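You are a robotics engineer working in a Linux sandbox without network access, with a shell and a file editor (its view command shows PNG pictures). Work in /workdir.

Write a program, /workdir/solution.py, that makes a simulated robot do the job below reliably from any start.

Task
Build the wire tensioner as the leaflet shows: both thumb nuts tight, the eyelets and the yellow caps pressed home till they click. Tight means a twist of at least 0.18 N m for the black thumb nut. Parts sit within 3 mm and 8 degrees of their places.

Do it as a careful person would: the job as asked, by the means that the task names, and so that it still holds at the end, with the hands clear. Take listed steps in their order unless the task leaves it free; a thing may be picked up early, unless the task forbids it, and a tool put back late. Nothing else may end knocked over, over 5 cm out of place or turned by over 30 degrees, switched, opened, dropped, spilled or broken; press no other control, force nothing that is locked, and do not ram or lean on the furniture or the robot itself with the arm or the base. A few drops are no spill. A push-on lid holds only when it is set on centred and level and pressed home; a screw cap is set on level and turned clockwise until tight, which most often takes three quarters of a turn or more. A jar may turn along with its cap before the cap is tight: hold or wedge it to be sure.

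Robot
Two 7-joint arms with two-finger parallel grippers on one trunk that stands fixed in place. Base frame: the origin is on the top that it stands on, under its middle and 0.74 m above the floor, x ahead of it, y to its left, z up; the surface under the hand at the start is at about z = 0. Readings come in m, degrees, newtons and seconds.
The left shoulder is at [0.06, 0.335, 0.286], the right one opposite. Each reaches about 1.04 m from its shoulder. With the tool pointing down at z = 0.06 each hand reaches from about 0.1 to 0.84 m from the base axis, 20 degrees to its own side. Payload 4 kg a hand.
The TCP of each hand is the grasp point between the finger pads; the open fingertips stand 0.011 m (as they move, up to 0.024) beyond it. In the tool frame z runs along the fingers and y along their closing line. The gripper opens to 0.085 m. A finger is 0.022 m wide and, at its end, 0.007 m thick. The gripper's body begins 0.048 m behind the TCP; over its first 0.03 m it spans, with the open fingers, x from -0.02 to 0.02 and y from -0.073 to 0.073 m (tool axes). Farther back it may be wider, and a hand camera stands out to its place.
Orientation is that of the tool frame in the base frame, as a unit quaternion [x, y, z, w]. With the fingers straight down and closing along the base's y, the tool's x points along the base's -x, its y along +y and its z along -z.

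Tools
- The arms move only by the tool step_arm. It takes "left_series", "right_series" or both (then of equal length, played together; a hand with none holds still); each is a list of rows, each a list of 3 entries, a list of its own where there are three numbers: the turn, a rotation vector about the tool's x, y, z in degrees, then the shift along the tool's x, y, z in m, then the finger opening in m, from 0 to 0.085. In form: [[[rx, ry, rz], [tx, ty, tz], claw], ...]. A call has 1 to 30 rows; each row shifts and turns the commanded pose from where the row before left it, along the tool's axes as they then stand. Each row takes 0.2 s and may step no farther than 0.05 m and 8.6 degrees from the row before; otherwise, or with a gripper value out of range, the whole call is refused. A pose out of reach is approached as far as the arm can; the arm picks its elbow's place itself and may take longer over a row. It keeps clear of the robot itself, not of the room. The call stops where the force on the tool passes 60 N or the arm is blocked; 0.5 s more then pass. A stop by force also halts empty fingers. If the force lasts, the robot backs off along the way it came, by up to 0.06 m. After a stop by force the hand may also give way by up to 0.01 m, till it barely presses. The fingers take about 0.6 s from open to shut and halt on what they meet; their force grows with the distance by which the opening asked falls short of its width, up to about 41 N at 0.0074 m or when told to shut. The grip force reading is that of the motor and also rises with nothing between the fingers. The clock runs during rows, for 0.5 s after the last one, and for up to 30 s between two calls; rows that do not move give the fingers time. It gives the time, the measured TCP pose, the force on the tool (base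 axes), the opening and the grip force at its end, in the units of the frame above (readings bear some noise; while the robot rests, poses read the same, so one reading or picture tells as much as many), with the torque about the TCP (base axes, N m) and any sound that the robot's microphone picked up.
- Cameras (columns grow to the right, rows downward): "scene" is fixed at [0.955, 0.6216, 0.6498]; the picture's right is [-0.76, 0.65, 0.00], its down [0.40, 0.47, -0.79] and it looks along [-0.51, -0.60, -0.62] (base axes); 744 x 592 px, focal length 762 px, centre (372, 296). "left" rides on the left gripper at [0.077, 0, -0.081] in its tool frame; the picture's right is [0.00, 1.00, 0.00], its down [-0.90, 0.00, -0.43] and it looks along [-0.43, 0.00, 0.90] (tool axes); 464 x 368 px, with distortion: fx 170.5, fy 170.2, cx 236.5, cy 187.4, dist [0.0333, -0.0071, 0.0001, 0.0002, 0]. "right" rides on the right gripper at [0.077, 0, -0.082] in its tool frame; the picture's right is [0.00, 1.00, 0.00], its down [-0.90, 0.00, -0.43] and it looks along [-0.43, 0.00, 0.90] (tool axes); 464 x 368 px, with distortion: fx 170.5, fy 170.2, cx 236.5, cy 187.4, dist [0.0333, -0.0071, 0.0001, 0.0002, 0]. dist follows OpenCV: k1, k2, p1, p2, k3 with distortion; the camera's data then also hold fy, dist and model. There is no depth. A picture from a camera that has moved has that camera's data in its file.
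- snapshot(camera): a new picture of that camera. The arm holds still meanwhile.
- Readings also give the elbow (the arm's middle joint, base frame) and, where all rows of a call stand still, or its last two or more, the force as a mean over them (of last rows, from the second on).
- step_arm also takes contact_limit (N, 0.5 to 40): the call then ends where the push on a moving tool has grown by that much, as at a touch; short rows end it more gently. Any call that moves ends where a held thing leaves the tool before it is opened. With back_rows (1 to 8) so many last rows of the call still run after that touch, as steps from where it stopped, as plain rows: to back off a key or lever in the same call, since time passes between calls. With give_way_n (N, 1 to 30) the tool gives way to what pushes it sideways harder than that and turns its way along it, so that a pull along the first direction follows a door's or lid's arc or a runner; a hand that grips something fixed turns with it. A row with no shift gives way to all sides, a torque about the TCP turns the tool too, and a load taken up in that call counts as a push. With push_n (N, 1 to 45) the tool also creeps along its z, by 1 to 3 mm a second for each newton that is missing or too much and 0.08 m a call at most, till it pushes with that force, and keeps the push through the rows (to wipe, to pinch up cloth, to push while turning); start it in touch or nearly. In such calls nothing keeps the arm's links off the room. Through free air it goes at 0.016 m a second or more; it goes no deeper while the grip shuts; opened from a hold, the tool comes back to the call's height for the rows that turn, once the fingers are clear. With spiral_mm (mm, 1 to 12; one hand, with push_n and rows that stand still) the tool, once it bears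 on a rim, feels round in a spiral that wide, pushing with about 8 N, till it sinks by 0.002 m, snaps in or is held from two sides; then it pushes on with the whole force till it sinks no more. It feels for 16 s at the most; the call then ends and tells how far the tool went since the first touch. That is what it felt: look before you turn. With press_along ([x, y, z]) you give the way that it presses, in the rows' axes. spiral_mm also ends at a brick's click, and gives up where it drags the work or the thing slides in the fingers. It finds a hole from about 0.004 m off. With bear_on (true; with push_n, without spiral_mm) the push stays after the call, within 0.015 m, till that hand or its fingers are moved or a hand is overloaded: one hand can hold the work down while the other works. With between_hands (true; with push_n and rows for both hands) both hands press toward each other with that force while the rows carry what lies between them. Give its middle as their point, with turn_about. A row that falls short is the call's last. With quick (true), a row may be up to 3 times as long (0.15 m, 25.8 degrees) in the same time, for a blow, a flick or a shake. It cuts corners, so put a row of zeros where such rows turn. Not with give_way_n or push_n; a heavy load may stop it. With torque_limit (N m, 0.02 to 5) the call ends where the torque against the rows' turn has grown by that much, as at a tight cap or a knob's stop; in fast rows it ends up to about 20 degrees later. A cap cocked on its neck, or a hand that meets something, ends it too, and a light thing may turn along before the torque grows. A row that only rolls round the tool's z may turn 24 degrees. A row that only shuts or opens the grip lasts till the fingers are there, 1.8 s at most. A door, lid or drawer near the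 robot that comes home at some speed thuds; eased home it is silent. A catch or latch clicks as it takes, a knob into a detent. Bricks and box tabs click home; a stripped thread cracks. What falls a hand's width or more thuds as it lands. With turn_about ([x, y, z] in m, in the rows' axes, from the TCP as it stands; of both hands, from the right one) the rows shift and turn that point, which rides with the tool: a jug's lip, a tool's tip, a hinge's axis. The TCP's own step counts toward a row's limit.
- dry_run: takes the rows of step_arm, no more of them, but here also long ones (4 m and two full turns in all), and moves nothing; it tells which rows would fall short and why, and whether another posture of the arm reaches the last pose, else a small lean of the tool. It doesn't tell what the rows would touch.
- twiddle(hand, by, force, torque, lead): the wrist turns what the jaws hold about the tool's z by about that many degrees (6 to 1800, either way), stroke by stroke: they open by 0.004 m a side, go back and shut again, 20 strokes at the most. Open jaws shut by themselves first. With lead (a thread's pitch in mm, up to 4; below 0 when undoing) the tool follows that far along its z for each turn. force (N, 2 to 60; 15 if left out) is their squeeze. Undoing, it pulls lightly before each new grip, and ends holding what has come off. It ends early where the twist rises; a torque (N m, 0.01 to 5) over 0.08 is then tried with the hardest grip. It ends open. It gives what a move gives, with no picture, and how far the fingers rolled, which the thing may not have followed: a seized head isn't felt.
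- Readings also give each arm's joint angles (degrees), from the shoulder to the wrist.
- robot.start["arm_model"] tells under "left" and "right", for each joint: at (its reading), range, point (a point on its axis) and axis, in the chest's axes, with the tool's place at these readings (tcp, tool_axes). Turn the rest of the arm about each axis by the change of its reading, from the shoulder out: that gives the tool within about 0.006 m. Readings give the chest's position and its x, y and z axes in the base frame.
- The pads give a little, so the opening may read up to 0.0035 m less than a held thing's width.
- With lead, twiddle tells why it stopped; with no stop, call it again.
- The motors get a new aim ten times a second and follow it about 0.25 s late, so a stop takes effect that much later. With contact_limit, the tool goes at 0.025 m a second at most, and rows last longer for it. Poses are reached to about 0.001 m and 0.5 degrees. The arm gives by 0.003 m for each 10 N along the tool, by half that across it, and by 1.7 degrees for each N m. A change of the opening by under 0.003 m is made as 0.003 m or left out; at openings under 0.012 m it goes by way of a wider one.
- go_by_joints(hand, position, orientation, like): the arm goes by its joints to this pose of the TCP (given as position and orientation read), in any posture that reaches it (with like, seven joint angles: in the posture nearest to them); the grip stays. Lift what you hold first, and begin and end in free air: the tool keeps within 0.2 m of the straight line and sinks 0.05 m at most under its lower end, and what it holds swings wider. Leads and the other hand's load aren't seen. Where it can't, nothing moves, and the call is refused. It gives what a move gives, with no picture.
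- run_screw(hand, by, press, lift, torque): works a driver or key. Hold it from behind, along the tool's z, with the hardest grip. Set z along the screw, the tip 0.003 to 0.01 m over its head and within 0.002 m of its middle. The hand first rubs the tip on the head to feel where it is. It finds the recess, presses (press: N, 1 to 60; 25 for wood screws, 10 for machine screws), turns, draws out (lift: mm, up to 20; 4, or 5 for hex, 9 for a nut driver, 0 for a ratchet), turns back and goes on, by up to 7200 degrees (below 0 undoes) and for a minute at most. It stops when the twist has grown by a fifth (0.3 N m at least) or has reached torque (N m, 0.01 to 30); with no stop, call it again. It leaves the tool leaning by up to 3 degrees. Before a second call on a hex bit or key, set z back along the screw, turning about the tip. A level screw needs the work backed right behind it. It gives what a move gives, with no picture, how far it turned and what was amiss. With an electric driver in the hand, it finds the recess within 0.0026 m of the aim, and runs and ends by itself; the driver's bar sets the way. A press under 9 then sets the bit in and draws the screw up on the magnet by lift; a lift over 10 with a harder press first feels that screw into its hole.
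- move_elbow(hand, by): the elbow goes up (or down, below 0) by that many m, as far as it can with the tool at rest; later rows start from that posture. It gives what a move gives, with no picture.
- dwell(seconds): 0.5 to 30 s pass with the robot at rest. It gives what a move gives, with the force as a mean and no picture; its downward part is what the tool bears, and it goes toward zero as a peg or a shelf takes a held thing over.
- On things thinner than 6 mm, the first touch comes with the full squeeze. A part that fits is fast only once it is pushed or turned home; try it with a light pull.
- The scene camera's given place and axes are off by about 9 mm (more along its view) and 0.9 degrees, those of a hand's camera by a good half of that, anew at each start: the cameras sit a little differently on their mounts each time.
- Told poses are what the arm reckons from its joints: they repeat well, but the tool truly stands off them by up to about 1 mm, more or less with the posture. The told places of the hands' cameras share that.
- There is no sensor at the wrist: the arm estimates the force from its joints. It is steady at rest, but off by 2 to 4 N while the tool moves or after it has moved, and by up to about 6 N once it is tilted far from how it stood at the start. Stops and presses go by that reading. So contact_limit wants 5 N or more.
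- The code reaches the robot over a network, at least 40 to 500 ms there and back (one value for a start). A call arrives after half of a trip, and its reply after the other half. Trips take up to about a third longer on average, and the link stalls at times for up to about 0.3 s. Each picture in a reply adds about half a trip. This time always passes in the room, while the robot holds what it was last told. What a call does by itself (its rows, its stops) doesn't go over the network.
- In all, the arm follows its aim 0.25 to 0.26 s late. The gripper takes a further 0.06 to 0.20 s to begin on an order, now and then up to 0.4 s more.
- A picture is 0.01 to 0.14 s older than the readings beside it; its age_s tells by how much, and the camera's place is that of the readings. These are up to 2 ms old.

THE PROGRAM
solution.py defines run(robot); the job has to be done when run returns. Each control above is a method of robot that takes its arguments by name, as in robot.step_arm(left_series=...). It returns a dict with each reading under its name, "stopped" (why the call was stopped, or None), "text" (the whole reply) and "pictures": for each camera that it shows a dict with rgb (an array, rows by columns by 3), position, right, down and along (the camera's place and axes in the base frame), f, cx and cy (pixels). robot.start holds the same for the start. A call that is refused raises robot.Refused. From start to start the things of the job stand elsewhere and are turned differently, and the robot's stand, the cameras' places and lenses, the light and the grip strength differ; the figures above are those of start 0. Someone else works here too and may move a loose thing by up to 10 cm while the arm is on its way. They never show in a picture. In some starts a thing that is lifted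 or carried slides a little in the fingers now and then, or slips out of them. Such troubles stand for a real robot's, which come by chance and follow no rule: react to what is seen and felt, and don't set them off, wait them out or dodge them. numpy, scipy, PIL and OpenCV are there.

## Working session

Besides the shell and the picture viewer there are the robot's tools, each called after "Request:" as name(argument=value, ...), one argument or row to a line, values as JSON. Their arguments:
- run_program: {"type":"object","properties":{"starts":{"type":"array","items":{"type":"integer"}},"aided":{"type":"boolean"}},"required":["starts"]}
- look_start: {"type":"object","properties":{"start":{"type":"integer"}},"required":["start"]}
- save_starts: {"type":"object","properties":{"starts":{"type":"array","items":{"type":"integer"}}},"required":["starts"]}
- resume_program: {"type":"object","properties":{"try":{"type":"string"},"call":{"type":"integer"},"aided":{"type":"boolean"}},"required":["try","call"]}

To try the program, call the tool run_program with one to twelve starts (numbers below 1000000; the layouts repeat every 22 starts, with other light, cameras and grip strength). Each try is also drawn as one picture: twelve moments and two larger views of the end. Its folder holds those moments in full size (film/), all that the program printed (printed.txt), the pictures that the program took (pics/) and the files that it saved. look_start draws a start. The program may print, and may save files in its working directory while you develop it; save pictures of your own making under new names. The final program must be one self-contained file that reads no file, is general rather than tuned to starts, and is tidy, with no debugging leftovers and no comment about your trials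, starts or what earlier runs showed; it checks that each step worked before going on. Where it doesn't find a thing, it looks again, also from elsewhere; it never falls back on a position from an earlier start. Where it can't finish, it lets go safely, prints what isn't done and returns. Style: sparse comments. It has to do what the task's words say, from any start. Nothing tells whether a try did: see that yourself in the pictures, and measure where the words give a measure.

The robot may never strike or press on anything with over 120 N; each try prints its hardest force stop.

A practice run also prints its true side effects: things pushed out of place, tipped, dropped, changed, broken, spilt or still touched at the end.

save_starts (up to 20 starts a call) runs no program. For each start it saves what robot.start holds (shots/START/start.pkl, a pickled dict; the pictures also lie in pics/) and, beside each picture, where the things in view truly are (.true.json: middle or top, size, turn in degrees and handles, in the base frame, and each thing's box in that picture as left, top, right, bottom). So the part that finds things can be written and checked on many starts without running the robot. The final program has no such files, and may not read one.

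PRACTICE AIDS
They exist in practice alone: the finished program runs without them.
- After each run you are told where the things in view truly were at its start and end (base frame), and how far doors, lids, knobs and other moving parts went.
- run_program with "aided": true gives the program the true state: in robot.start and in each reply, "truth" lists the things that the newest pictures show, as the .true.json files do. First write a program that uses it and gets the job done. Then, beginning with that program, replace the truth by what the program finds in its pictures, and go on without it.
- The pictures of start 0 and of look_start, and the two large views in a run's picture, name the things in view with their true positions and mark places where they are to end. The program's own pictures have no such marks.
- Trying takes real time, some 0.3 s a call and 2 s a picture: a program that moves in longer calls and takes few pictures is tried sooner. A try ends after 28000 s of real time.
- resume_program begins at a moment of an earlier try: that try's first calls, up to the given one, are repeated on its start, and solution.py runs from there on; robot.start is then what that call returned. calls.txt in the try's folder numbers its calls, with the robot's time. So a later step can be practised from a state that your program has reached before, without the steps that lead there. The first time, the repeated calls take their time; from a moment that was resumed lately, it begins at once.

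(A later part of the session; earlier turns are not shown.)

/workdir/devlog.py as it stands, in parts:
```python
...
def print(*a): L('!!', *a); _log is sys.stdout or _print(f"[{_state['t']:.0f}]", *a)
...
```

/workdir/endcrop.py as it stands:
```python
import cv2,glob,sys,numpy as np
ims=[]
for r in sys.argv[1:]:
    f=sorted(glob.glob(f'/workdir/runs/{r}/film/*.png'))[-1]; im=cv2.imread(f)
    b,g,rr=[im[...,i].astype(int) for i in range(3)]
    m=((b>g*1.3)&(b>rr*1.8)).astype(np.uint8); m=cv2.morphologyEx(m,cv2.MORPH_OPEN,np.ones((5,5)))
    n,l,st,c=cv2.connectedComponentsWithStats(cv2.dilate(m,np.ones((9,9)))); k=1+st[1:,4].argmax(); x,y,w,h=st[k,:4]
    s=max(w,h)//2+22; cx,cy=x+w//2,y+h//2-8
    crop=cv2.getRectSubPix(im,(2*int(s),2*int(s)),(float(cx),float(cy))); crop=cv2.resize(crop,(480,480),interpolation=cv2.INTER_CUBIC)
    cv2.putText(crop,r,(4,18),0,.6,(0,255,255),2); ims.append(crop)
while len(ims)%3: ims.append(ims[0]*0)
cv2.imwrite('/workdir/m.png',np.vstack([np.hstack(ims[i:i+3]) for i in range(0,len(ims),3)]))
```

View /workdir/m_end.png

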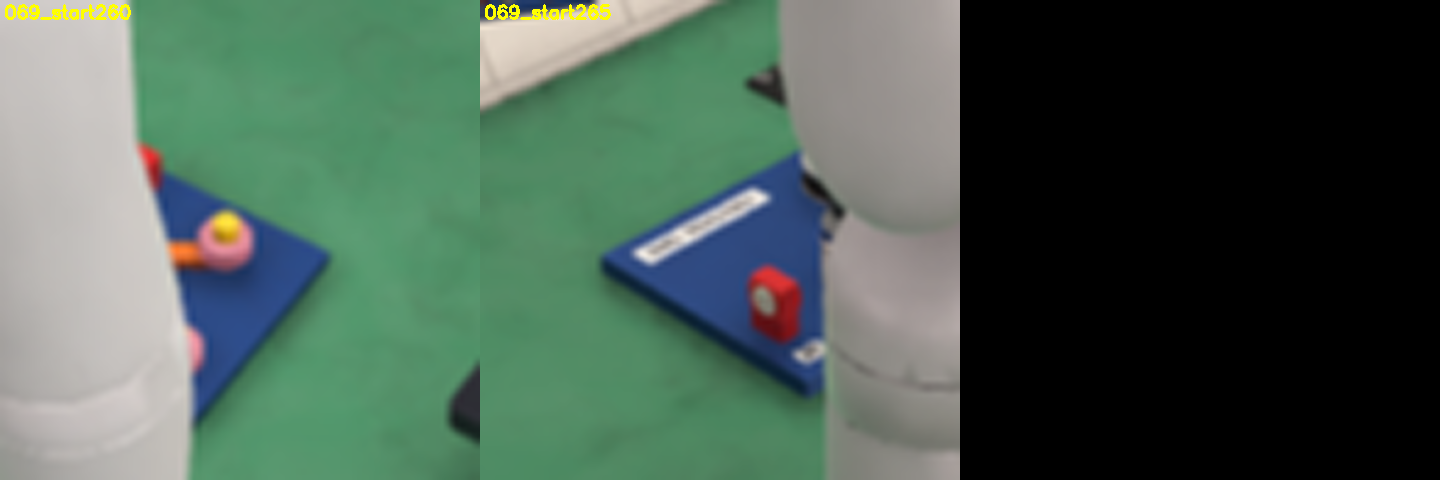

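View /workdir/m_post.png

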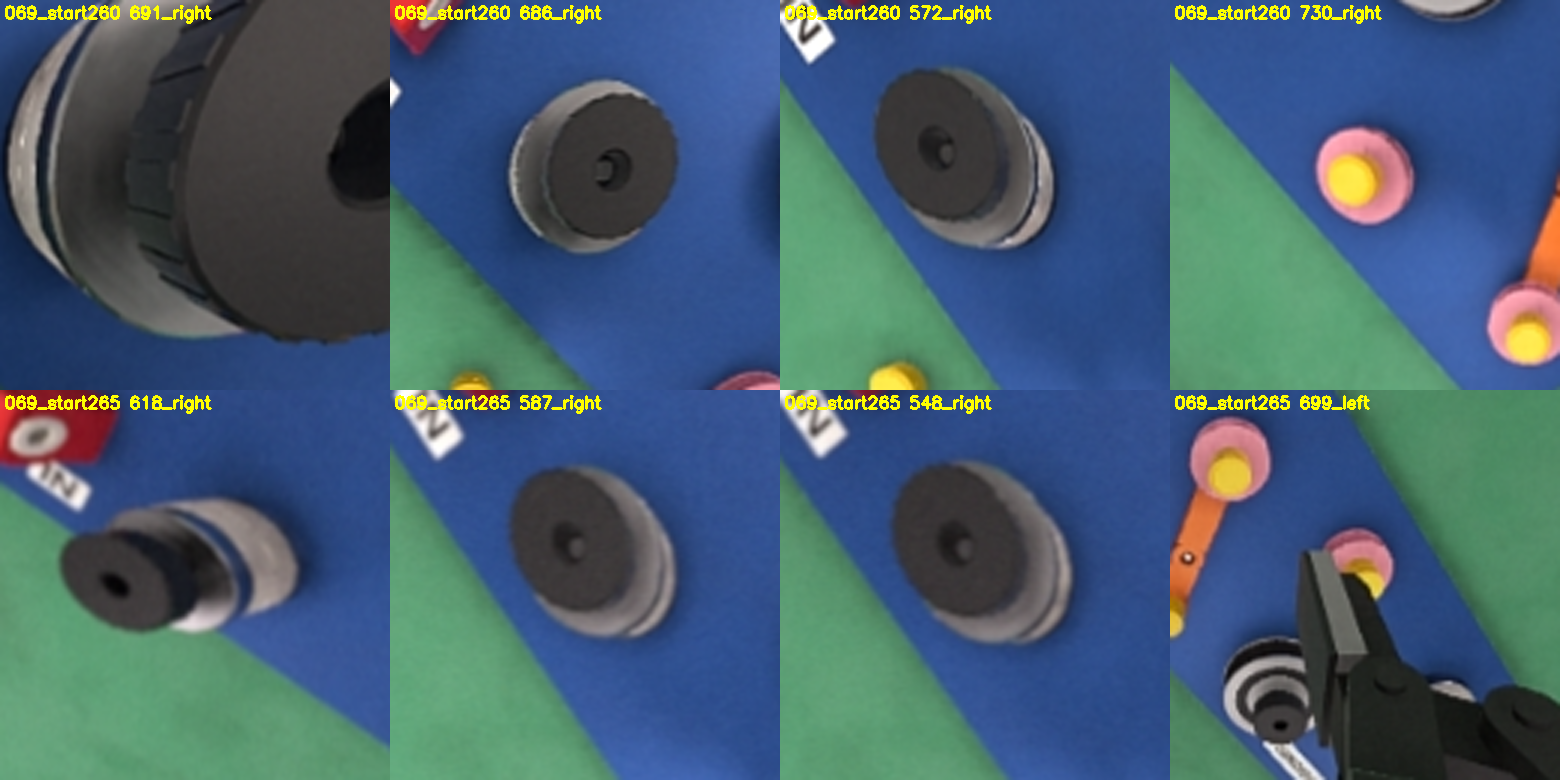

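Request:
run_program(
  starts=[270,271,272,273,274,275,276,277,278,281],
)

```text
start 270: the program ran to its end; ended at 1027 s after 589 calls; force stops 0; side effects: none; picture: runs/070_start270/film.png
truly, at the start (base frame, m): tensioner plate middle [0.3, -0.022, 0.029], turned -102.0 degrees; steel pressure disc middle [0.353, 0.288, 0.004], turned 14.0 degrees; white wiper pad middle [0.155, 0.131, 0.005], turned -37.0 degrees; white wiper pad middle [0.291, 0.347, 0.005], turned 96.0 degrees; steel pressure disc middle [0.478, 0.233, 0.004], turned -176.0 degrees; tension wheel middle [0.402, 0.37, 0.008], turned -169.0 degrees; orange dancer arm middle [0.208, -0.289, 0.016], turned -156.0 degrees; pink guide pulley middle [0.148, -0.043, 0.006], turned 102.0 degrees; pink guide pulley middle [0.463, -0.147, 0.006], turned 170.0 degrees; black thumb nut middle [0.529, 0.22, 0.008], turned 90.0 degrees; black thumb nut middle [0.282, 0.254, 0.008], turned 96.0 degrees; yellow retaining cap middle [0.497, 0.019, 0.007], turned -119.0 degrees; yellow retaining cap middle [0.529, -0.019, 0.007], turned -32.0 degrees; yellow retaining cap middle [0.347, -0.314, 0.007], turned -81.0 degrees; red wire eyelet middle [0.464, -0.229, 0.007], turned -56.0 degrees; red wire eyelet middle [0.505, -0.091, 0.007], turned 20.0 degrees
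truly, at the end (base frame, m): tensioner plate middle [0.3, -0.022, 0.029], turned -102.0 degrees; steel pressure disc middle [0.281, 0.058, 0.018], turned 18.0 degrees; white wiper pad middle [0.281, 0.059, 0.027], turned -40.0 degrees; white wiper pad middle [0.28, 0.059, 0.037], turned 143.0 degrees; steel pressure disc middle [0.28, 0.058, 0.046], turned -143.0 degrees; tension wheel middle [0.331, -0.016, 0.022], turned -105.0 degrees; orange dancer arm middle [0.293, -0.108, 0.028], turned -157.0 degrees; pink guide pulley middle [0.253, -0.126, 0.029], turned -175.0 degrees; pink guide pulley middle [0.253, -0.043, 0.02], turned 159.0 degrees; black thumb nut middle [0.332, -0.016, 0.039], turned -178.0 degrees; black thumb nut middle [0.281, 0.059, 0.058], turned 50.0 degrees; yellow retaining cap middle [0.331, -0.092, 0.029], turned -146.0 degrees; yellow retaining cap middle [0.253, -0.043, 0.033], turned -43.0 degrees; yellow retaining cap middle [0.253, -0.126, 0.042], turned -86.0 degrees; red wire eyelet middle [0.292, 0.114, 0.023], turned 78.0 degrees; red wire eyelet middle [0.322, -0.161, 0.023], turned -102.0 degrees
the tensioner is built

start 271: the program ran to its end; ended at 1471 s after 953 calls; force stops 0; side effects: none; picture: runs/070_start271/film.png
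truly, at the start (base frame, m): tensioner plate middle [0.445, 0.216, 0.029], turned -45.0 degrees; steel pressure disc middle [0.565, -0.029, 0.004], turned 16.0 degrees; white wiper pad middle [0.721, 0.116, 0.005], turned 51.0 degrees; white wiper pad middle [0.725, -0.019, 0.005], turned 63.0 degrees; steel pressure disc middle [0.799, 0.206, 0.004], turned 28.0 degrees; tension wheel middle [0.266, -0.155, 0.008], turned 72.0 degrees; orange dancer arm middle [0.161, 0.032, 0.016], turned -65.0 degrees; pink guide pulley middle [0.428, -0.003, 0.006], turned 134.0 degrees; pink guide pulley middle [0.17, -0.077, 0.006], turned -30.0 degrees; black thumb nut middle [0.651, 0.045, 0.008], turned 32.0 degrees; black thumb nut middle [0.556, -0.118, 0.008], turned 116.0 degrees; yellow retaining cap middle [0.091, 0.005, 0.007], turned 21.0 degrees; yellow retaining cap middle [0.22, -0.009, 0.007], turned -145.0 degrees; yellow retaining cap middle [0.404, -0.132, 0.007], turned 50.0 degrees; red wire eyelet middle [0.494, -0.117, 0.007], turned -4.0 degrees; red wire eyelet middle [0.505, -0.061, 0.007], turned 17.0 degrees
truly, at the end (base frame, m): tensioner plate middle [0.444, 0.215, 0.029], turned -45.0 degrees; steel pressure disc middle [0.366, 0.244, 0.018], turned 45.0 degrees; white wiper pad middle [0.366, 0.244, 0.027], turned -135.0 degrees; tension wheel middle [0.457, 0.245, 0.022], turned 103.0 degrees; orange dancer arm middle [0.512, 0.163, 0.028], turned -100.0 degrees; pink guide pulley middle [0.436, 0.165, 0.02], turned 149.0 degrees; pink guide pulley middle [0.505, 0.12, 0.029], turned -38.0 degrees; black thumb nut middle [0.457, 0.245, 0.039], turned 89.0 degrees; yellow retaining cap middle [0.504, 0.12, 0.042], turned 89.0 degrees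; yellow retaining cap middle [0.52, 0.203, 0.029], turned -93.0 degrees; yellow retaining cap middle [0.435, 0.165, 0.033], turned 91.0 degrees; red wire eyelet middle [0.573, 0.157, 0.023], turned -45.0 degrees; leaflet middle [0.535, -0.317, 0.133], turned 177.0 degrees
the eyelet slipped out of the fingers
the eyelet slipped out of the fingers
the pad slipped out of the fingers
the wheel slipped out of the fingers
the wheel slipped out of the fingers
the tension wheel has not stayed on
the nut slipped out of the fingers
the tensioner is built

start 272: the program ran to its end; ended at 1259 s after 733 calls; force stops 0; side effects: none; picture: runs/070_start272/film.png
truly, at the start (base frame, m): tensioner plate middle [0.245, 0.15, 0.029], turned -90.0 degrees; steel pressure disc middle [0.036, 0.234, 0.004], turned 176.0 degrees; white wiper pad middle [0.169, 0.376, 0.005], turned -160.0 degrees; white wiper pad middle [0.3, 0.425, 0.005], turned 149.0 degrees; steel pressure disc middle [0.372, 0.184, 0.004], turned -166.0 degrees; tension wheel middle [0.38, 0.453, 0.008], turned 48.0 degrees; orange dancer arm middle [0.288, -0.104, 0.016], turned 123.0 degrees; pink guide pulley middle [0.279, -0.241, 0.006], turned 148.0 degrees; pink guide pulley middle [0.058, -0.085, 0.006], turned -3.0 degrees; black thumb nut middle [0.493, 0.167, 0.008], turned -84.0 degrees; black thumb nut middle [0.423, -0.056, 0.008], turned -34.0 degrees; yellow retaining cap middle [0.462, 0.114, 0.007], turned 18.0 degrees; yellow retaining cap middle [0.434, 0.176, 0.007], turned -16.0 degrees; yellow retaining cap middle [0.345, 0.136, 0.007], turned -69.0 degrees; red wire eyelet middle [0.079, 0.125, 0.007], turned -114.0 degrees; red wire eyelet middle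 [0.16, -0.071, 0.007], turned -120.0 degrees
truly, at the end (base frame, m): tensioner plate middle [0.245, 0.15, 0.029], turned -90.0 degrees; steel pressure disc middle [0.21, 0.225, 0.046], turned -50.0 degrees; white wiper pad middle [0.21, 0.225, 0.027], turned -120.0 degrees; white wiper pad middle [0.21, 0.225, 0.037], turned 120.0 degrees; steel pressure disc middle [0.211, 0.224, 0.018], turned -150.0 degrees; tension wheel middle [0.276, 0.161, 0.022], turned -7.0 degrees; orange dancer arm middle [0.257, 0.063, 0.028], turned -144.0 degrees; pink guide pulley middle [0.204, 0.119, 0.02], turned -137.0 degrees; pink guide pulley middle [0.221, 0.037, 0.029], turned 78.0 degrees; black thumb nut middle [0.21, 0.225, 0.058], turned -174.0 degrees; black thumb nut middle [0.275, 0.162, 0.039], turned -4.0 degrees; yellow retaining cap middle [0.291, 0.088, 0.029], turned 37.0 degrees; yellow retaining cap middle [0.203, 0.12, 0.033], turned 1.0 degrees; yellow retaining cap middle [0.222, 0.037, 0.042], turned 28.0 degrees; red wire eyelet middle [0.296, 0.018, 0.023], turned -90.0 degrees; red wire eyelet middle [0.21, 0.282, 0.023], turned -90.0 degrees
the fingers missed the wheel
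the tensioner is built

start 273: the program ran to its end; ended at 1107 s after 703 calls; force stops 0; side effects: none; picture: runs/070_start273/film.png
truly, at the start (base frame, m): tensioner plate middle [0.245, 0.1, 0.029], turned -90.0 degrees; steel pressure disc middle [0.178, 0.305, 0.004], turned -104.0 degrees; white wiper pad middle [0.464, 0.16, 0.005], turned -174.0 degrees; white wiper pad middle [0.21, 0.459, 0.005], turned -97.0 degrees; steel pressure disc middle [0.242, 0.335, 0.004], turned 67.0 degrees; tension wheel middle [0.341, 0.337, 0.008], turned -179.0 degrees; orange dancer arm middle [0.107, 0.102, 0.016], turned -105.0 degrees; pink guide pulley middle [0.377, -0.212, 0.006], turned -123.0 degrees; pink guide pulley middle [0.386, 0.086, 0.006], turned -141.0 degrees; black thumb nut middle [0.476, 0.328, 0.008], turned -161.0 degrees; black thumb nut middle [0.477, 0.044, 0.008], turned 159.0 degrees; yellow retaining cap middle [0.405, 0.2, 0.007], turned 146.0 degrees; yellow retaining cap middle [0.25, -0.158, 0.007], turned -49.0 degrees; yellow retaining cap middle [0.129, -0.152, 0.007], turned -78.0 degrees; red wire eyelet middle [0.1, 0.005, 0.007], turned 111.0 degrees; red wire eyelet middle [0.177, -0.11, 0.007], turned -103.0 degrees
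truly, at the end (base frame, m): tensioner plate middle [0.245, 0.1, 0.029], turned -90.0 degrees; steel pressure disc middle [0.209, 0.175, 0.046], turned 1.0 degrees; white wiper pad middle [0.21, 0.175, 0.027], turned -144.0 degrees; white wiper pad middle [0.21, 0.175, 0.037], turned -31.0 degrees; steel pressure disc middle [0.21, 0.175, 0.018], turned 66.0 degrees; tension wheel middle [0.275, 0.112, 0.022], turned 76.0 degrees; orange dancer arm middle [0.256, 0.015, 0.028], turned -146.0 degrees; pink guide pulley middle [0.203, 0.069, 0.02], turned -167.0 degrees; pink guide pulley middle [0.219, -0.009, 0.029], turned -176.0 degrees; black thumb nut middle [0.275, 0.112, 0.039], turned -73.0 degrees; black thumb nut middle [0.21, 0.175, 0.058], turned 61.0 degrees; yellow retaining cap middle [0.203, 0.07, 0.033], turned 161.0 degrees; yellow retaining cap middle [0.29, 0.038, 0.029], turned -20.0 degrees; yellow retaining cap middle [0.219, -0.009, 0.042], turned -74.0 degrees; red wire eyelet middle [0.294, -0.032, 0.023], turned -90.0 degrees; red wire eyelet middle [0.21, 0.232, 0.023], turned -90.0 degrees
the fingers missed the eyelet
the fingers missed the eyelet
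the tensioner is built

start 274: the program ran to its end; ended at 1297 s after 762 calls; force stops 0; side effects: none; picture: runs/070_start274/film.png
truly, at the start (base frame, m): tensioner plate middle [0.55, -0.055, 0.029], turned 0.0 degrees; steel pressure disc middle [0.453, -0.268, 0.004], turned -35.0 degrees; white wiper pad middle [0.538, -0.223, 0.005], turned -40.0 degrees; white wiper pad middle [0.447, 0.09, 0.005], turned 156.0 degrees; steel pressure disc middle [0.338, 0.147, 0.004], turned -37.0 degrees; tension wheel middle [0.323, 0.006, 0.008], turned -129.0 degrees; orange dancer arm middle [0.74, -0.232, 0.016], turned -9.0 degrees; pink guide pulley middle [0.574, 0.163, 0.006], turned 2.0 degrees; pink guide pulley middle [0.912, -0.01, 0.006], turned -47.0 degrees; black thumb nut middle [0.644, 0.168, 0.008], turned 9.0 degrees; black thumb nut middle [0.22, 0.022, 0.008], turned 91.0 degrees; yellow retaining cap middle [0.827, 0.117, 0.007], turned 156.0 degrees; yellow retaining cap middle [0.64, -0.199, 0.007], turned -163.0 degrees; yellow retaining cap middle [0.744, 0.106, 0.007], turned -80.0 degrees; red wire eyelet middle [0.551, 0.082, 0.007], turned -111.0 degrees; red wire eyelet middle [0.748, -0.107, 0.007], turned 83.0 degrees
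truly, at the end (base frame, m): tensioner plate middle [0.549, -0.054, 0.029], turned 0.0 degrees; steel pressure disc middle [0.474, -0.089, 0.046], turned -20.0 degrees; white wiper pad middle [0.474, -0.088, 0.037], turned -26.0 degrees; white wiper pad middle [0.475, -0.088, 0.027], turned 149.0 degrees; steel pressure disc middle [0.474, -0.088, 0.018], turned -68.0 degrees; tension wheel middle [0.538, -0.024, 0.022], turned -144.0 degrees; orange dancer arm middle [0.634, -0.044, 0.028], turned -56.0 degrees; pink guide pulley middle [0.579, -0.096, 0.02], turned -29.0 degrees; pink guide pulley middle [0.659, -0.08, 0.029], turned 136.0 degrees; black thumb nut middle [0.474, -0.089, 0.058], turned -85.0 degrees; black thumb nut middle [0.537, -0.024, 0.039], turned 61.0 degrees; yellow retaining cap middle [0.659, -0.08, 0.042], turned -178.0 degrees; yellow retaining cap middle [0.579, -0.096, 0.033], turned 168.0 degrees; yellow retaining cap middle [0.612, -0.01, 0.029], turned 19.0 degrees; red wire eyelet middle [0.682, -0.005, 0.023], turned 0.0 degrees; red wire eyelet middle [0.417, -0.089, 0.023], turned -1.0 degrees
the eyelet slipped out of the fingers
the eyelet slipped out of the fingers
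the lever slipped out of the fingers
the tensioner is built

start 275: the program ran to its end; ended at 1213 s after 638 calls; force stops 0; side effects: none; picture: runs/070_start275/film.png
truly, at the start (base frame, m): tensioner plate middle [0.45, 0.055, 0.029], turned -180.0 degrees; steel pressure disc middle [0.514, -0.15, 0.004], turned -68.0 degrees; white wiper pad middle [0.675, 0.058, 0.005], turned -124.0 degrees; white wiper pad middle [0.66, -0.077, 0.005], turned -31.0 degrees; steel pressure disc middle [0.698, 0.207, 0.004], turned -180.0 degrees; tension wheel middle [0.554, -0.077, 0.008], turned -6.0 degrees; orange dancer arm middle [0.16, 0.168, 0.016], turned -150.0 degrees; pink guide pulley middle [0.251, 0.094, 0.006], turned -50.0 degrees; pink guide pulley middle [0.194, 0.001, 0.006], turned -73.0 degrees; black thumb nut middle [0.754, 0.009, 0.008], turned 72.0 degrees; black thumb nut middle [0.822, 0.099, 0.008], turned -39.0 degrees; yellow retaining cap middle [0.25, -0.058, 0.007], turned -165.0 degrees; yellow retaining cap middle [0.33, 0.24, 0.007], turned 75.0 degrees; yellow retaining cap middle [0.39, 0.157, 0.007], turned -174.0 degrees; red wire eyelet middle [0.427, 0.222, 0.007], turned 111.0 degrees; red wire eyelet middle [0.627, -0.156, 0.007], turned 51.0 degrees
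truly, at the end (base frame, m): tensioner plate middle [0.449, 0.055, 0.029], turned -180.0 degrees; steel pressure disc middle [0.524, 0.09, 0.018], turned -38.0 degrees; white wiper pad middle [0.524, 0.09, 0.037], turned -134.0 degrees; white wiper pad middle [0.524, 0.09, 0.027], turned -35.0 degrees; steel pressure disc middle [0.524, 0.09, 0.046], turned 165.0 degrees; tension wheel middle [0.461, 0.025, 0.022], turned 12.0 degrees; orange dancer arm middle [0.363, 0.044, 0.028], turned 125.0 degrees; pink guide pulley middle [0.419, 0.097, 0.02], turned -64.0 degrees; pink guide pulley middle [0.338, 0.08, 0.029], turned -38.0 degrees; black thumb nut middle [0.524, 0.09, 0.058], turned -37.0 degrees; black thumb nut middle [0.461, 0.025, 0.039], turned -159.0 degrees; yellow retaining cap middle [0.339, 0.08, 0.042], turned -145.0 degrees; yellow retaining cap middle [0.419, 0.097, 0.033], turned 61.0 degrees; yellow retaining cap middle [0.387, 0.01, 0.029], turned -143.0 degrees; red wire eyelet middle [0.581, 0.09, 0.023], turned -180.0 degrees; red wire eyelet middle [0.317, 0.005, 0.023], turned 0.0 degrees
the eyelet needs another grip
the fingers missed the pad
the wheel slipped out of the fingers
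the tensioner is built

start 276: the program ran to its end; ended at 1084 s after 658 calls; force stops 0; side effects: none; picture: runs/070_start276/film.png
truly, at the start (base frame, m): tensioner plate middle [0.233, 0.058, 0.029], turned 174.0 degrees; steel pressure disc middle [0.01, 0.192, 0.004], turned -118.0 degrees; white wiper pad middle [0.123, 0.242, 0.005], turned 92.0 degrees; white wiper pad middle [0.378, 0.262, 0.005], turned 113.0 degrees; steel pressure disc middle [0.307, 0.219, 0.004], turned -102.0 degrees; tension wheel middle [0.292, 0.338, 0.008], turned 32.0 degrees; orange dancer arm middle [0.018, -0.203, 0.016], turned -3.0 degrees; pink guide pulley middle [0.167, -0.137, 0.006], turned -111.0 degrees; pink guide pulley middle [0.415, -0.18, 0.006], turned -59.0 degrees; black thumb nut middle [0.171, 0.327, 0.008], turned -28.0 degrees; black thumb nut middle [0.263, -0.113, 0.008], turned -148.0 degrees; yellow retaining cap middle [0.087, -0.124, 0.007], turned 24.0 degrees; yellow retaining cap middle [0.266, -0.328, 0.007], turned 0.0 degrees; yellow retaining cap middle [0.201, -0.066, 0.007], turned 175.0 degrees; red wire eyelet middle [0.387, -0.359, 0.007], turned 180.0 degrees; red wire eyelet middle [0.447, -0.035, 0.007], turned 171.0 degrees
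truly, at the end (base frame, m): tensioner plate middle [0.234, 0.059, 0.029], turned 175.0 degrees; steel pressure disc middle [0.312, 0.087, 0.046], turned 145.0 degrees; white wiper pad middle [0.311, 0.087, 0.037], turned 154.0 degrees; white wiper pad middle [0.311, 0.087, 0.027], turned 124.0 degrees; steel pressure disc middle [0.311, 0.087, 0.018], turned -107.0 degrees; tension wheel middle [0.243, 0.028, 0.022], turned 26.0 degrees; orange dancer arm middle [0.147, 0.056, 0.028], turned 120.0 degrees; pink guide pulley middle [0.126, 0.093, 0.029], turned -36.0 degrees; pink guide pulley middle [0.208, 0.103, 0.02], turned -19.0 degrees; black thumb nut middle [0.243, 0.028, 0.039], turned 59.0 degrees; black thumb nut middle [0.312, 0.087, 0.058], turned 169.0 degrees; yellow retaining cap middle [0.126, 0.093, 0.042], turned 66.0 degrees; yellow retaining cap middle [0.168, 0.02, 0.029], turned 10.0 degrees; yellow retaining cap middle [0.208, 0.103, 0.033], turned -99.0 degrees; red wire eyelet middle [0.368, 0.082, 0.023], turned 175.0 degrees; red wire eyelet middle [0.097, 0.021, 0.023], turned -5.0 degrees
the eyelet needs another grip
the tensioner is built

start 277: the program ran to its end; ended at 1343 s after 645 calls; force stops 0; side effects: none; picture: runs/070_start277/film.png
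truly, at the start (base frame, m): tensioner plate middle [0.295, -0.05, 0.029], turned -90.0 degrees; steel pressure disc middle [0.448, -0.014, 0.004], turned 139.0 degrees; white wiper pad middle [0.297, 0.226, 0.005], turned -11.0 degrees; white wiper pad middle [0.49, 0.202, 0.005], turned 94.0 degrees; steel pressure disc middle [0.304, 0.305, 0.004], turned 35.0 degrees; tension wheel middle [0.383, 0.295, 0.008], turned -105.0 degrees; orange dancer arm middle [0.186, -0.418, 0.016], turned 89.0 degrees; pink guide pulley middle [0.339, -0.318, 0.006], turned -44.0 degrees; pink guide pulley middle [0.044, -0.148, 0.006], turned -153.0 degrees; black thumb nut middle [0.091, 0.126, 0.008], turned -58.0 degrees; black thumb nut middle [0.42, 0.11, 0.008], turned 59.0 degrees; yellow retaining cap middle [0.522, -0.229, 0.007], turned -173.0 degrees; yellow retaining cap middle [0.253, -0.422, 0.007], turned -147.0 degrees; red wire eyelet middle [0.5, -0.298, 0.007], turned -151.0 degrees; red wire eyelet middle [0.15, 0.061, 0.007], turned -32.0 degrees; leaflet middle [0.673, -0.039, 0.133], turned -93.0 degrees
truly, at the end (base frame, m): tensioner plate middle [0.294, -0.05, 0.029], turned -90.0 degrees; white wiper pad middle [0.26, 0.026, 0.027], turned 0.0 degrees; steel pressure disc middle [0.26, 0.025, 0.018], turned 18.0 degrees; tension wheel middle [0.324, -0.038, 0.022], turned -120.0 degrees; orange dancer arm middle [0.306, -0.136, 0.028], turned -145.0 degrees; pink guide pulley middle [0.252, -0.08, 0.02], turned -46.0 degrees; pink guide pulley middle [0.271, -0.161, 0.029], turned 166.0 degrees; black thumb nut middle [0.324, -0.038, 0.039], turned -103.0 degrees; yellow retaining cap middle [0.339, -0.112, 0.029], turned 107.0 degrees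; yellow retaining cap middle [0.252, -0.08, 0.033], turned 124.0 degrees; yellow retaining cap middle [0.27, -0.161, 0.042], turned 173.0 degrees; red wire eyelet middle [0.344, -0.182, 0.023], turned 90.0 degrees
no clear way for the left arm
the tensioner is built

start 278: the program ran to its end; ended at 1084 s after 580 calls; force stops 0; side effects: none; picture: runs/070_start278/film.png
truly, at the start (base frame, m): tensioner plate middle [0.45, -0.055, 0.029], turned 0.0 degrees; steel pressure disc middle [0.151, 0.114, 0.004], turned 105.0 degrees; white wiper pad middle [0.382, 0.057, 0.005], turned 167.0 degrees; white wiper pad middle [0.424, 0.144, 0.005], turned 154.0 degrees; steel pressure disc middle [0.194, -0.16, 0.004], turned 58.0 degrees; tension wheel middle [0.208, 0.02, 0.008], turned 175.0 degrees; orange dancer arm middle [0.72, -0.27, 0.016], turned 44.0 degrees; pink guide pulley middle [0.517, 0.166, 0.006], turned -19.0 degrees; pink guide pulley middle [0.719, 0.042, 0.006], turned 129.0 degrees; black thumb nut middle [0.26, 0.124, 0.008], turned 110.0 degrees; black thumb nut middle [0.432, -0.215, 0.008], turned -164.0 degrees; yellow retaining cap middle [0.613, 0.131, 0.007], turned 112.0 degrees; yellow retaining cap middle [0.441, 0.054, 0.007], turned -121.0 degrees; yellow retaining cap middle [0.89, 0.046, 0.007], turned -71.0 degrees; red wire eyelet middle [0.709, 0.173, 0.007], turned 87.0 degrees; red wire eyelet middle [0.359, 0.114, 0.007], turned -32.0 degrees
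truly, at the end (base frame, m): tensioner plate middle [0.451, -0.055, 0.029], turned 0.0 degrees; steel pressure disc middle [0.376, -0.09, 0.046], turned 60.0 degrees; white wiper pad middle [0.376, -0.09, 0.027], turned 175.0 degrees; white wiper pad middle [0.376, -0.09, 0.037], turned 149.0 degrees; steel pressure disc middle [0.376, -0.09, 0.018], turned 74.0 degrees; tension wheel middle [0.439, -0.025, 0.022], turned 159.0 degrees; orange dancer arm middle [0.535, -0.044, 0.028], turned -56.0 degrees; pink guide pulley middle [0.481, -0.097, 0.02], turned -18.0 degrees; pink guide pulley middle [0.56, -0.081, 0.029], turned 163.0 degrees; black thumb nut middle [0.439, -0.025, 0.039], turned 92.0 degrees; black thumb nut middle [0.375, -0.09, 0.058], turned 156.0 degrees; yellow retaining cap middle [0.513, -0.01, 0.029], turned 157.0 degrees; yellow retaining cap middle [0.48, -0.097, 0.033], turned -136.0 degrees; yellow retaining cap middle [0.559, -0.081, 0.042], turned 9.0 degrees; red wire eyelet middle [0.318, -0.09, 0.023], turned 0.0 degrees; red wire eyelet middle [0.583, -0.005, 0.023], turned -180.0 degrees
the tensioner is built

start 281: the program ran to its end; ended at 1129 s after 711 calls; force stops 0; side effects: none; picture: runs/070_start281/film.png
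truly, at the start (base frame, m): tensioner plate middle [0.536, -0.167, 0.029], turned -143.0 degrees; steel pressure disc middle [0.546, 0.023, 0.004], turned 108.0 degrees; white wiper pad middle [0.404, 0.071, 0.005], turned 28.0 degrees; white wiper pad middle [0.295, -0.236, 0.005], turned -167.0 degrees; steel pressure disc middle [0.343, 0.112, 0.004], turned 96.0 degrees; tension wheel middle [0.283, -0.11, 0.008], turned 4.0 degrees; orange dancer arm middle [0.758, -0.226, 0.016], turned 60.0 degrees; pink guide pulley middle [0.522, 0.151, 0.006], turned 154.0 degrees; pink guide pulley middle [0.837, -0.169, 0.006], turned 171.0 degrees; black thumb nut middle [0.45, 0.166, 0.008], turned 101.0 degrees; black thumb nut middle [0.341, 0.056, 0.008], turned 68.0 degrees; yellow retaining cap middle [0.764, 0.203, 0.007], turned -177.0 degrees; yellow retaining cap middle [0.456, 0.063, 0.007], turned 73.0 degrees; yellow retaining cap middle [0.753, -0.123, 0.007], turned 79.0 degrees; red wire eyelet middle [0.622, 0.032, 0.007], turned -14.0 degrees; red wire eyelet middle [0.931, 0.083, 0.007], turned -90.0 degrees
truly, at the end (base frame, m): tensioner plate middle [0.536, -0.167, 0.029], turned -142.0 degrees; steel pressure disc middle [0.574, -0.093, 0.018], turned 99.0 degrees; white wiper pad middle [0.574, -0.094, 0.027], turned 7.0 degrees; white wiper pad middle [0.574, -0.094, 0.037], turned -143.0 degrees; steel pressure disc middle [0.573, -0.093, 0.046], turned 60.0 degrees; tension wheel middle [0.564, -0.183, 0.022], turned 12.0 degrees; orange dancer arm middle [0.475, -0.227, 0.028], turned 162.0 degrees; pink guide pulley middle [0.486, -0.152, 0.02], turned 128.0 degrees; pink guide pulley middle [0.433, -0.214, 0.029], turned -84.0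 degrees; black thumb nut middle [0.574, -0.093, 0.058], turned 63.0 degrees; black thumb nut middle [0.564, -0.183, 0.039], turned 32.0 degrees; yellow retaining cap middle [0.433, -0.214, 0.042], turned 157.0 degrees; yellow retaining cap middle [0.487, -0.152, 0.033], turned 52.0 degrees; yellow retaining cap middle [0.514, -0.24, 0.029], turned 177.0 degrees; red wire eyelet middle [0.619, -0.058, 0.023], turned -143.0 degrees; red wire eyelet middle [0.462, -0.287, 0.023], turned 37.0 degrees
the disc slipped out of the fingers
the nut slipped out of the fingers
the tensioner is built
```

```bash
cd /workdir && cat t_tip.py; cat postcrop.py; cat lastpics.py; ls runs/070_start271; cat runs/070_start271/printed.txt; python postcrop.py 070_start271 .444 .215 -45 070_start277 .294 -.05 -90 && cp m.png m_post.png; python endcrop.py 070_start271 070_start277 && cp m.png m_end.png
```

```text
import numpy as np
# plate x y yaw, lever x y yaw, pulley on lever x y, cap x y, eyelet IN x y, eyelet OUT x y
R={246:(296,0,-90,306,-85,-146,271,-110,271,-110,261,132,346,-132),247:(295,-100,-90,305,-184,-147,269,-208,269,-208,259,32,345,-231),
248:(299,-22,-101,292,-107,-159,251,-122,251,-122,None,None,322,-162),249:(444,216,-45,511,164,-102,502,122,502,121,327,285,573,158),
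250:(245,150,-90,255,65,-146,220,40,220,40,210,282,295,18),251:(245,98,-90,255,14,-148,218,-9,218,-9,210,230,295,-34),
252:(550,-55,0,634,-45,-58,657,-82,657,-82,418,-90,682,-5),253:(450,55,180,364,45,124,340,80,340,81,582,90,318,5),
254:(233,58,175,147,55,119,126,92,125,93,368,81,97,21),255:(295,-50,-90,306,-136,-146,269,-161,270,-160,260,82,345,-182),
256:(450,-54,0,534,-44,-58,557,-80,557,-81,318,-88,582,-4),259:(536,-167,-142,474,-227,162,433,-214,433,-214,619,-59,462,-287)}
for n,r in R.items():
    yaw=np.radians(r[2])
    if r[10]: yaw=np.arctan2(r[13]-r[11],r[12]-r[10])-np.arctan2(85,264)
    c,s=np.cos(yaw),np.sin(yaw); loc=lambda x,y: np.array([c*(x-r[0])+s*(y-r[1]),-s*(x-r[0])+c*(y-r[1])])
    u=np.array([np.cos(np.radians(-55)),np.sin(np.radians(-55))]); v=np.array([-u[1],u[0]]); tip=np.array([62,45])+85*u
    d=(loc(r[6],r[7])+loc(r[8],r[9]))/2-tip
    print(n,'lever yaw',round((r[5]-np.degrees(yaw)+180)%360-180,1),'tip along/across',round(d@u,1),round(d@v,1),'off',round(np.hypot(*d),1))
"""postcrop.py RUN x y yaw [RUN x y yaw ...]: the latest wrist pictures that show post A / the IN eyelet / the caps"""
import sys, glob, cv2, json, os, numpy as np
from vt import frame, carry
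rows=[]; a=sys.argv[1:]
for r,x,y,yaw in zip(a[::4],a[1::4],a[2::4],a[3::4]):
    P=frame(float(x),float(y),0,float(yaw)); ims=[]
    fs=sorted([f for f in glob.glob(f'/workdir/runs/{r}/pics/*.png') if 'scene' not in f], key=lambda f:-int(os.path.basename(f).split('_')[0]))
    for p,n in (((-.075,-.035,.045),3),((.03,-.042,.03),1)):
        q=carry(P,np.array([p]))[0]; k=0
        for f in fs:
            j=json.load(open(f[:-3]+'json')); j=j.get('camera',j)
            d=q-np.array(j['position']); z=d@np.array(j['along'])
            if z<.05 or z>.3: continue
            u=j['cx']+j['f']*(d@np.array(j['right']))/z; v=j['cy']+j['f']*(d@np.array(j['down']))/z
            if not(40<u<424 and 35<v<215): continue
            c=cv2.getRectSubPix(cv2.imread(f),(130,130),(float(u),float(v))); c=cv2.resize(c,(390,390),interpolation=cv2.INTER_CUBIC)
            cv2.putText(c,r+' '+os.path.basename(f)[:-4],(4,18),0,.55,(0,255,255),2); ims.append(c); k+=1
            if k==n: break
    while len(ims)<4: ims.append(np.zeros((390,390,3),np.uint8))
    rows.append(np.hstack(ims))
cv2.imwrite('/workdir/m.png',np.vstack(rows))
import sys, glob, cv2, numpy as np, os
ims=[]
for r in sys.argv[1:]:
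    fs=sorted(glob.glob(f'/workdir/runs/{r}/pics/*.png'), key=lambda f:int(os.path.basename(f).split('_')[0]))
    im=cv2.imread(fs[-1]); im=cv2.resize(im,None,fx=1.4,fy=1.4,interpolation=cv2.INTER_CUBIC); cv2.putText(im,r,(4,18),0,.6,(0,255,255),2); ims.append(im)
while len(ims)%3: ims.append(ims[0]*0)
cv2.imwrite('/workdir/m.png',np.vstack([np.hstack(ims[i:i+3]) for i in range(0,len(ims),3)]))
calls.txt
film
film.png
pics
printed.txt
solution.py
the eyelet slipped out of the fingers
the eyelet slipped out of the fingers
the pad slipped out of the fingers
the wheel slipped out of the fingers
the wheel slipped out of the fingers
the tension wheel has not stayed on
the nut slipped out of the fingers
the tensioner is built
```

View /workdir/m_post.png

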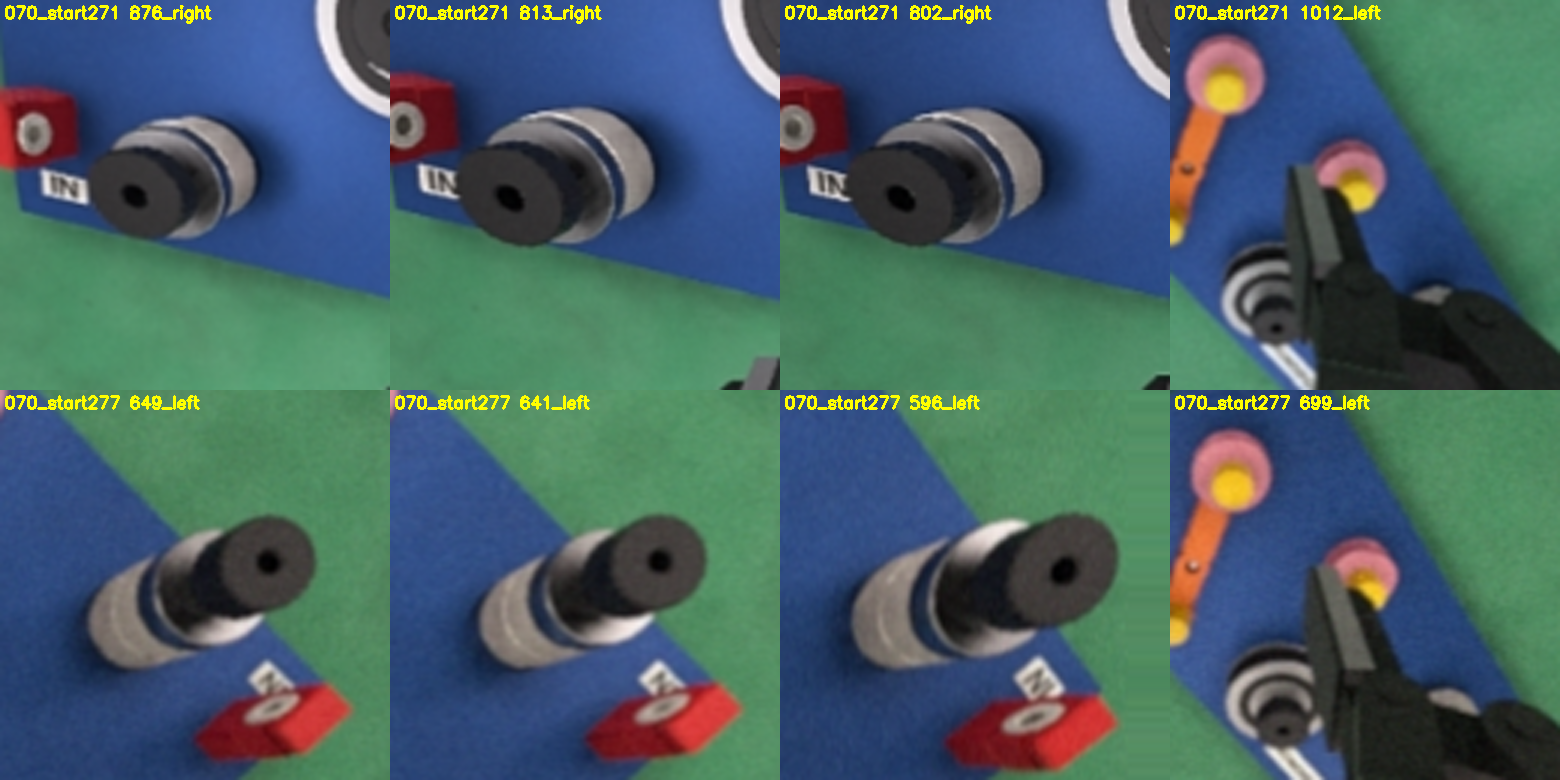

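View /workdir/runs/070_start271/film.png

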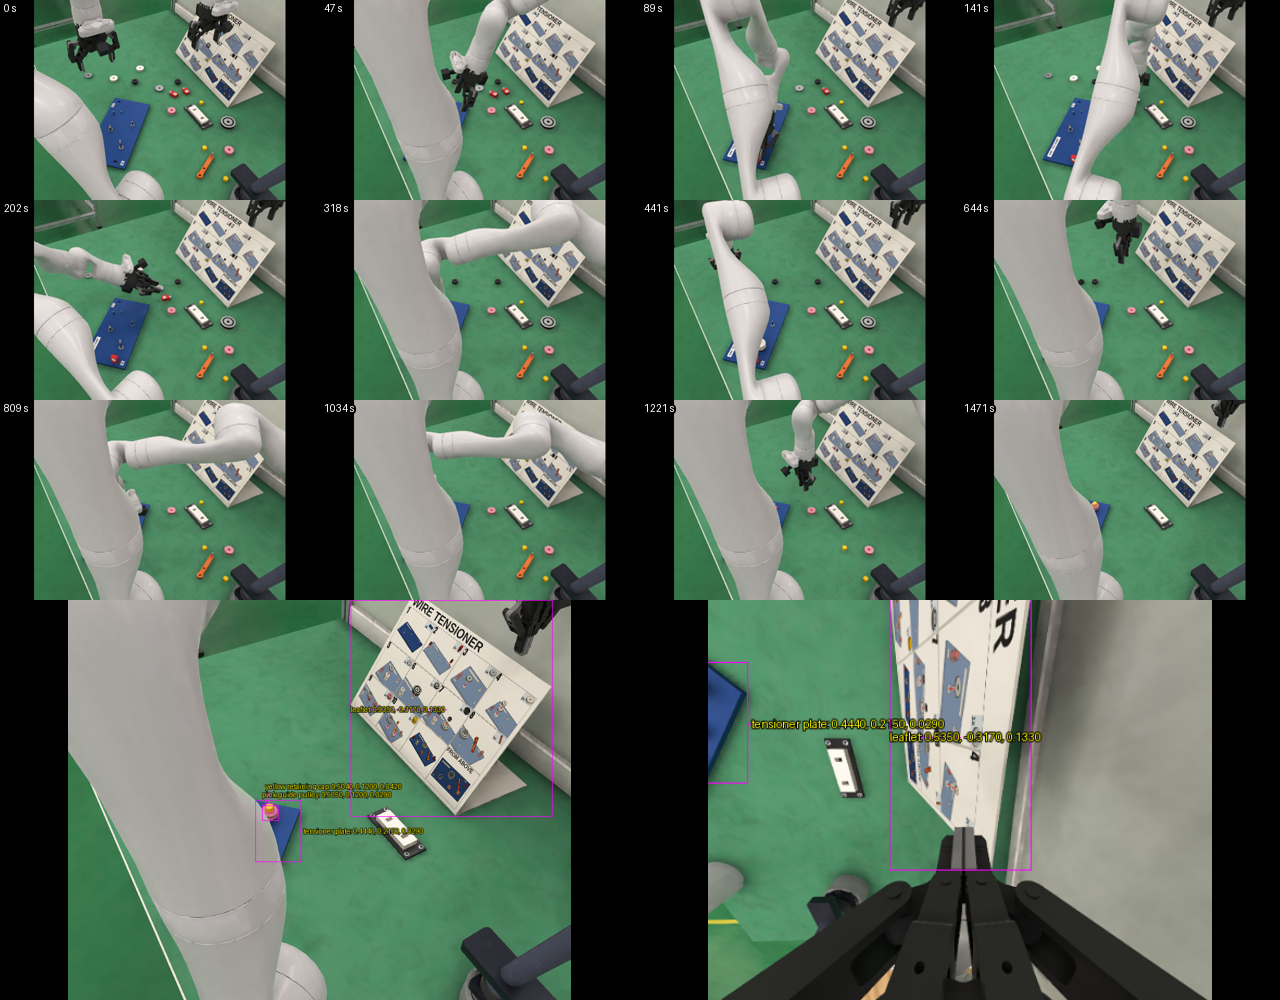

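```bash
cd /workdir && cat > t_off.py <<'E'
import numpy as np
N=dict(A=(-75,-35),W=(-12,30),P=(30,-42),V=(62,45),T=(110.75,-24.6),I=(-132,-35),O=(132,50))
R={270:((300,-22,-102),-157,dict(A=[(281,58),(281,59),(280,59),(280,58),(281,59)],W=[(331,-16),(332,-16)],P=[(253,-43)]*2,V=[(331,-92)],T=[(253,-126)]*2,I=[(292,114)],O=[(322,-161)])),
271:((444,215,-45),-100,dict(A=[(366,244)]*2,W=[(457,245)]*2,P=[(436,165),(435,165)],V=[(520,203)],T=[(505,120),(504,120)],O=[(573,157)])),
272:((245,150,-90),-144,dict(A=[(210,225),(211,224)],W=[(276,161),(275,162)],P=[(204,119),(203,120)],V=[(291,88)],T=[(221,37),(222,37)],I=[(210,282)],O=[(296,18)])),
273:((245,100,-90),-146,dict(A=[(209,175),(210,175)],W=[(275,112)],P=[(203,69),(203,70)],V=[(290,38)],T=[(219,-9)]*2,I=[(210,232)],O=[(294,-32)])),
274:((549,-54,0),-56,dict(A=[(474,-89),(474,-88),(475,-88)],W=[(538,-24),(537,-24)],P=[(579,-96)],V=[(612,-10)],T=[(659,-80)]*2,I=[(417,-89)],O=[(682,-5)])),
275:((449,55,180),125,dict(A=[(524,90)],W=[(461,25)],P=[(419,97)],V=[(387,10)],T=[(338,80),(339,80)],I=[(581,90)],O=[(317,5)])),
276:((234,59,175),120,dict(A=[(312,87),(311,87)],W=[(243,28)],P=[(208,103)],V=[(168,20)],T=[(126,93)]*2,I=[(368,82)],O=[(97,21)])),
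277:((294,-50,-90),-145,dict(A=[(260,26),(260,25)],W=[(324,-38)],P=[(252,-80)],V=[(339,-112)],T=[(271,-161),(270,-161)],O=[(344,-182)])),
278:((451,-55,0),-56,dict(A=[(376,-90),(375,-90)],W=[(439,-25)],P=[(481,-97),(480,-97)],V=[(513,-10)],T=[(560,-81),(559,-81)],I=[(318,-90)],O=[(583,-5)])),
281:((536,-167,-142),162,dict(A=[(574,-93),(574,-94),(573,-93)],W=[(564,-183)],P=[(486,-152),(487,-152)],V=[(514,-240)],T=[(433,-214)]*2,I=[(619,-58)],O=[(462,-287)]))}
for n,(pl,ly,d) in R.items():
    a=np.array([N[k] for k in d if k!='T' for p in d[k]],float); b=np.array([p for k in d if k!='T' for p in d[k]],float)
    a=np.vstack([a,[0,0]]); b=np.vstack([b,pl[:2]])
    za=a@[1,1j]; zb=b@[1,1j]; r=np.sum((zb-zb.mean())*np.conj(za-za.mean())); r/=abs(r); t=zb.mean()-r*za.mean()
    off={k:max(abs(complex(*p)-(r*complex(*N[k])+t)) for p in d[k]) for k in d}
    print(n,'lever',round((ly-np.degrees(np.angle(r))+180)%360-180+55,1),{k:round(v,1) for k,v in off.items()})
E
python t_off.py; wc -l solution.py; grep -n "#" solution.py | head -80
```

```text
270 lever -0.4 {'A': np.float64(0.8), 'W': np.float64(0.6), 'P': np.float64(0.4), 'V': np.float64(0.5), 'T': np.float64(0.7), 'I': np.float64(0.4), 'O': np.float64(0.4)}
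271 lever 0.2 {'A': np.float64(0.4), 'W': np.float64(0.1), 'P': np.float64(0.7), 'V': np.float64(0.3), 'T': np.float64(0.9), 'O': np.float64(0.4)}
272 lever 0.8 {'A': np.float64(0.9), 'W': np.float64(1.0), 'P': np.float64(0.7), 'V': np.float64(0.3), 'T': np.float64(2.0), 'I': np.float64(0.4), 'O': np.float64(0.2)}
273 lever -1.0 {'A': np.float64(0.8), 'W': np.float64(0.3), 'P': np.float64(0.9), 'V': np.float64(0.3), 'T': np.float64(2.2), 'I': np.float64(0.2), 'O': np.float64(0.7)}
274 lever -0.6 {'A': np.float64(1.0), 'W': np.float64(0.6), 'P': np.float64(0.3), 'V': np.float64(0.6), 'T': np.float64(1.1), 'I': np.float64(0.8), 'O': np.float64(0.3)}
275 lever 0.0 {'A': np.float64(0.0), 'W': np.float64(0.0), 'P': np.float64(0.0), 'V': np.float64(0.0), 'T': np.float64(0.9), 'I': np.float64(0.0), 'O': np.float64(0.0)}
276 lever 0.2 {'A': np.float64(0.5), 'W': np.float64(0.1), 'P': np.float64(0.6), 'V': np.float64(0.3), 'T': np.float64(0.6), 'I': np.float64(0.3), 'O': np.float64(0.7)}
277 lever 0.3 {'A': np.float64(0.7), 'W': np.float64(0.4), 'P': np.float64(0.4), 'V': np.float64(0.1), 'T': np.float64(1.9), 'O': np.float64(0.3)}
278 lever -0.9 {'A': np.float64(0.6), 'W': np.float64(0.3), 'P': np.float64(0.6), 'V': np.float64(0.3), 'T': np.float64(2.7), 'I': np.float64(0.7), 'O': np.float64(0.3)}
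281 lever -0.7 {'A': np.float64(0.8), 'W': np.float64(0.3), 'P': np.float64(0.6), 'V': np.float64(0.4), 'T': np.float64(1.1), 'I': np.float64(0.4), 'O': np.float64(0.1)}
2126 solution.py
24:# ---------------------------------------------------------------- frames and solids
154:# ---------------------------------------------------------------- grips
232:# ---------------------------------------------------------------- the parts (mm), each lying on z = 0
282:    # The fingers point toward the tongue, so that a quarter turn brings it down with the hand still above the plate.
367:# ---------------------------------------------------------------- vision
780:    # The unknowns of a pose: its shift in mm, and a slight one of each picture.
814:# ---------------------------------------------------------------- the arms
1128:# ---------------------------------------------------------------- what is known of the table
1287:# ---------------------------------------------------------------- getting about
1493:# ---------------------------------------------------------------- the job
1495:# At first these parts only settle a little into their place: by at least this much more than beside it.
1524:    # ---- looking
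1710:    # ---- taking and putting down
1895:    # ---- fitting
2008:                # It binds at the top of the thread: back off and start anew.
```

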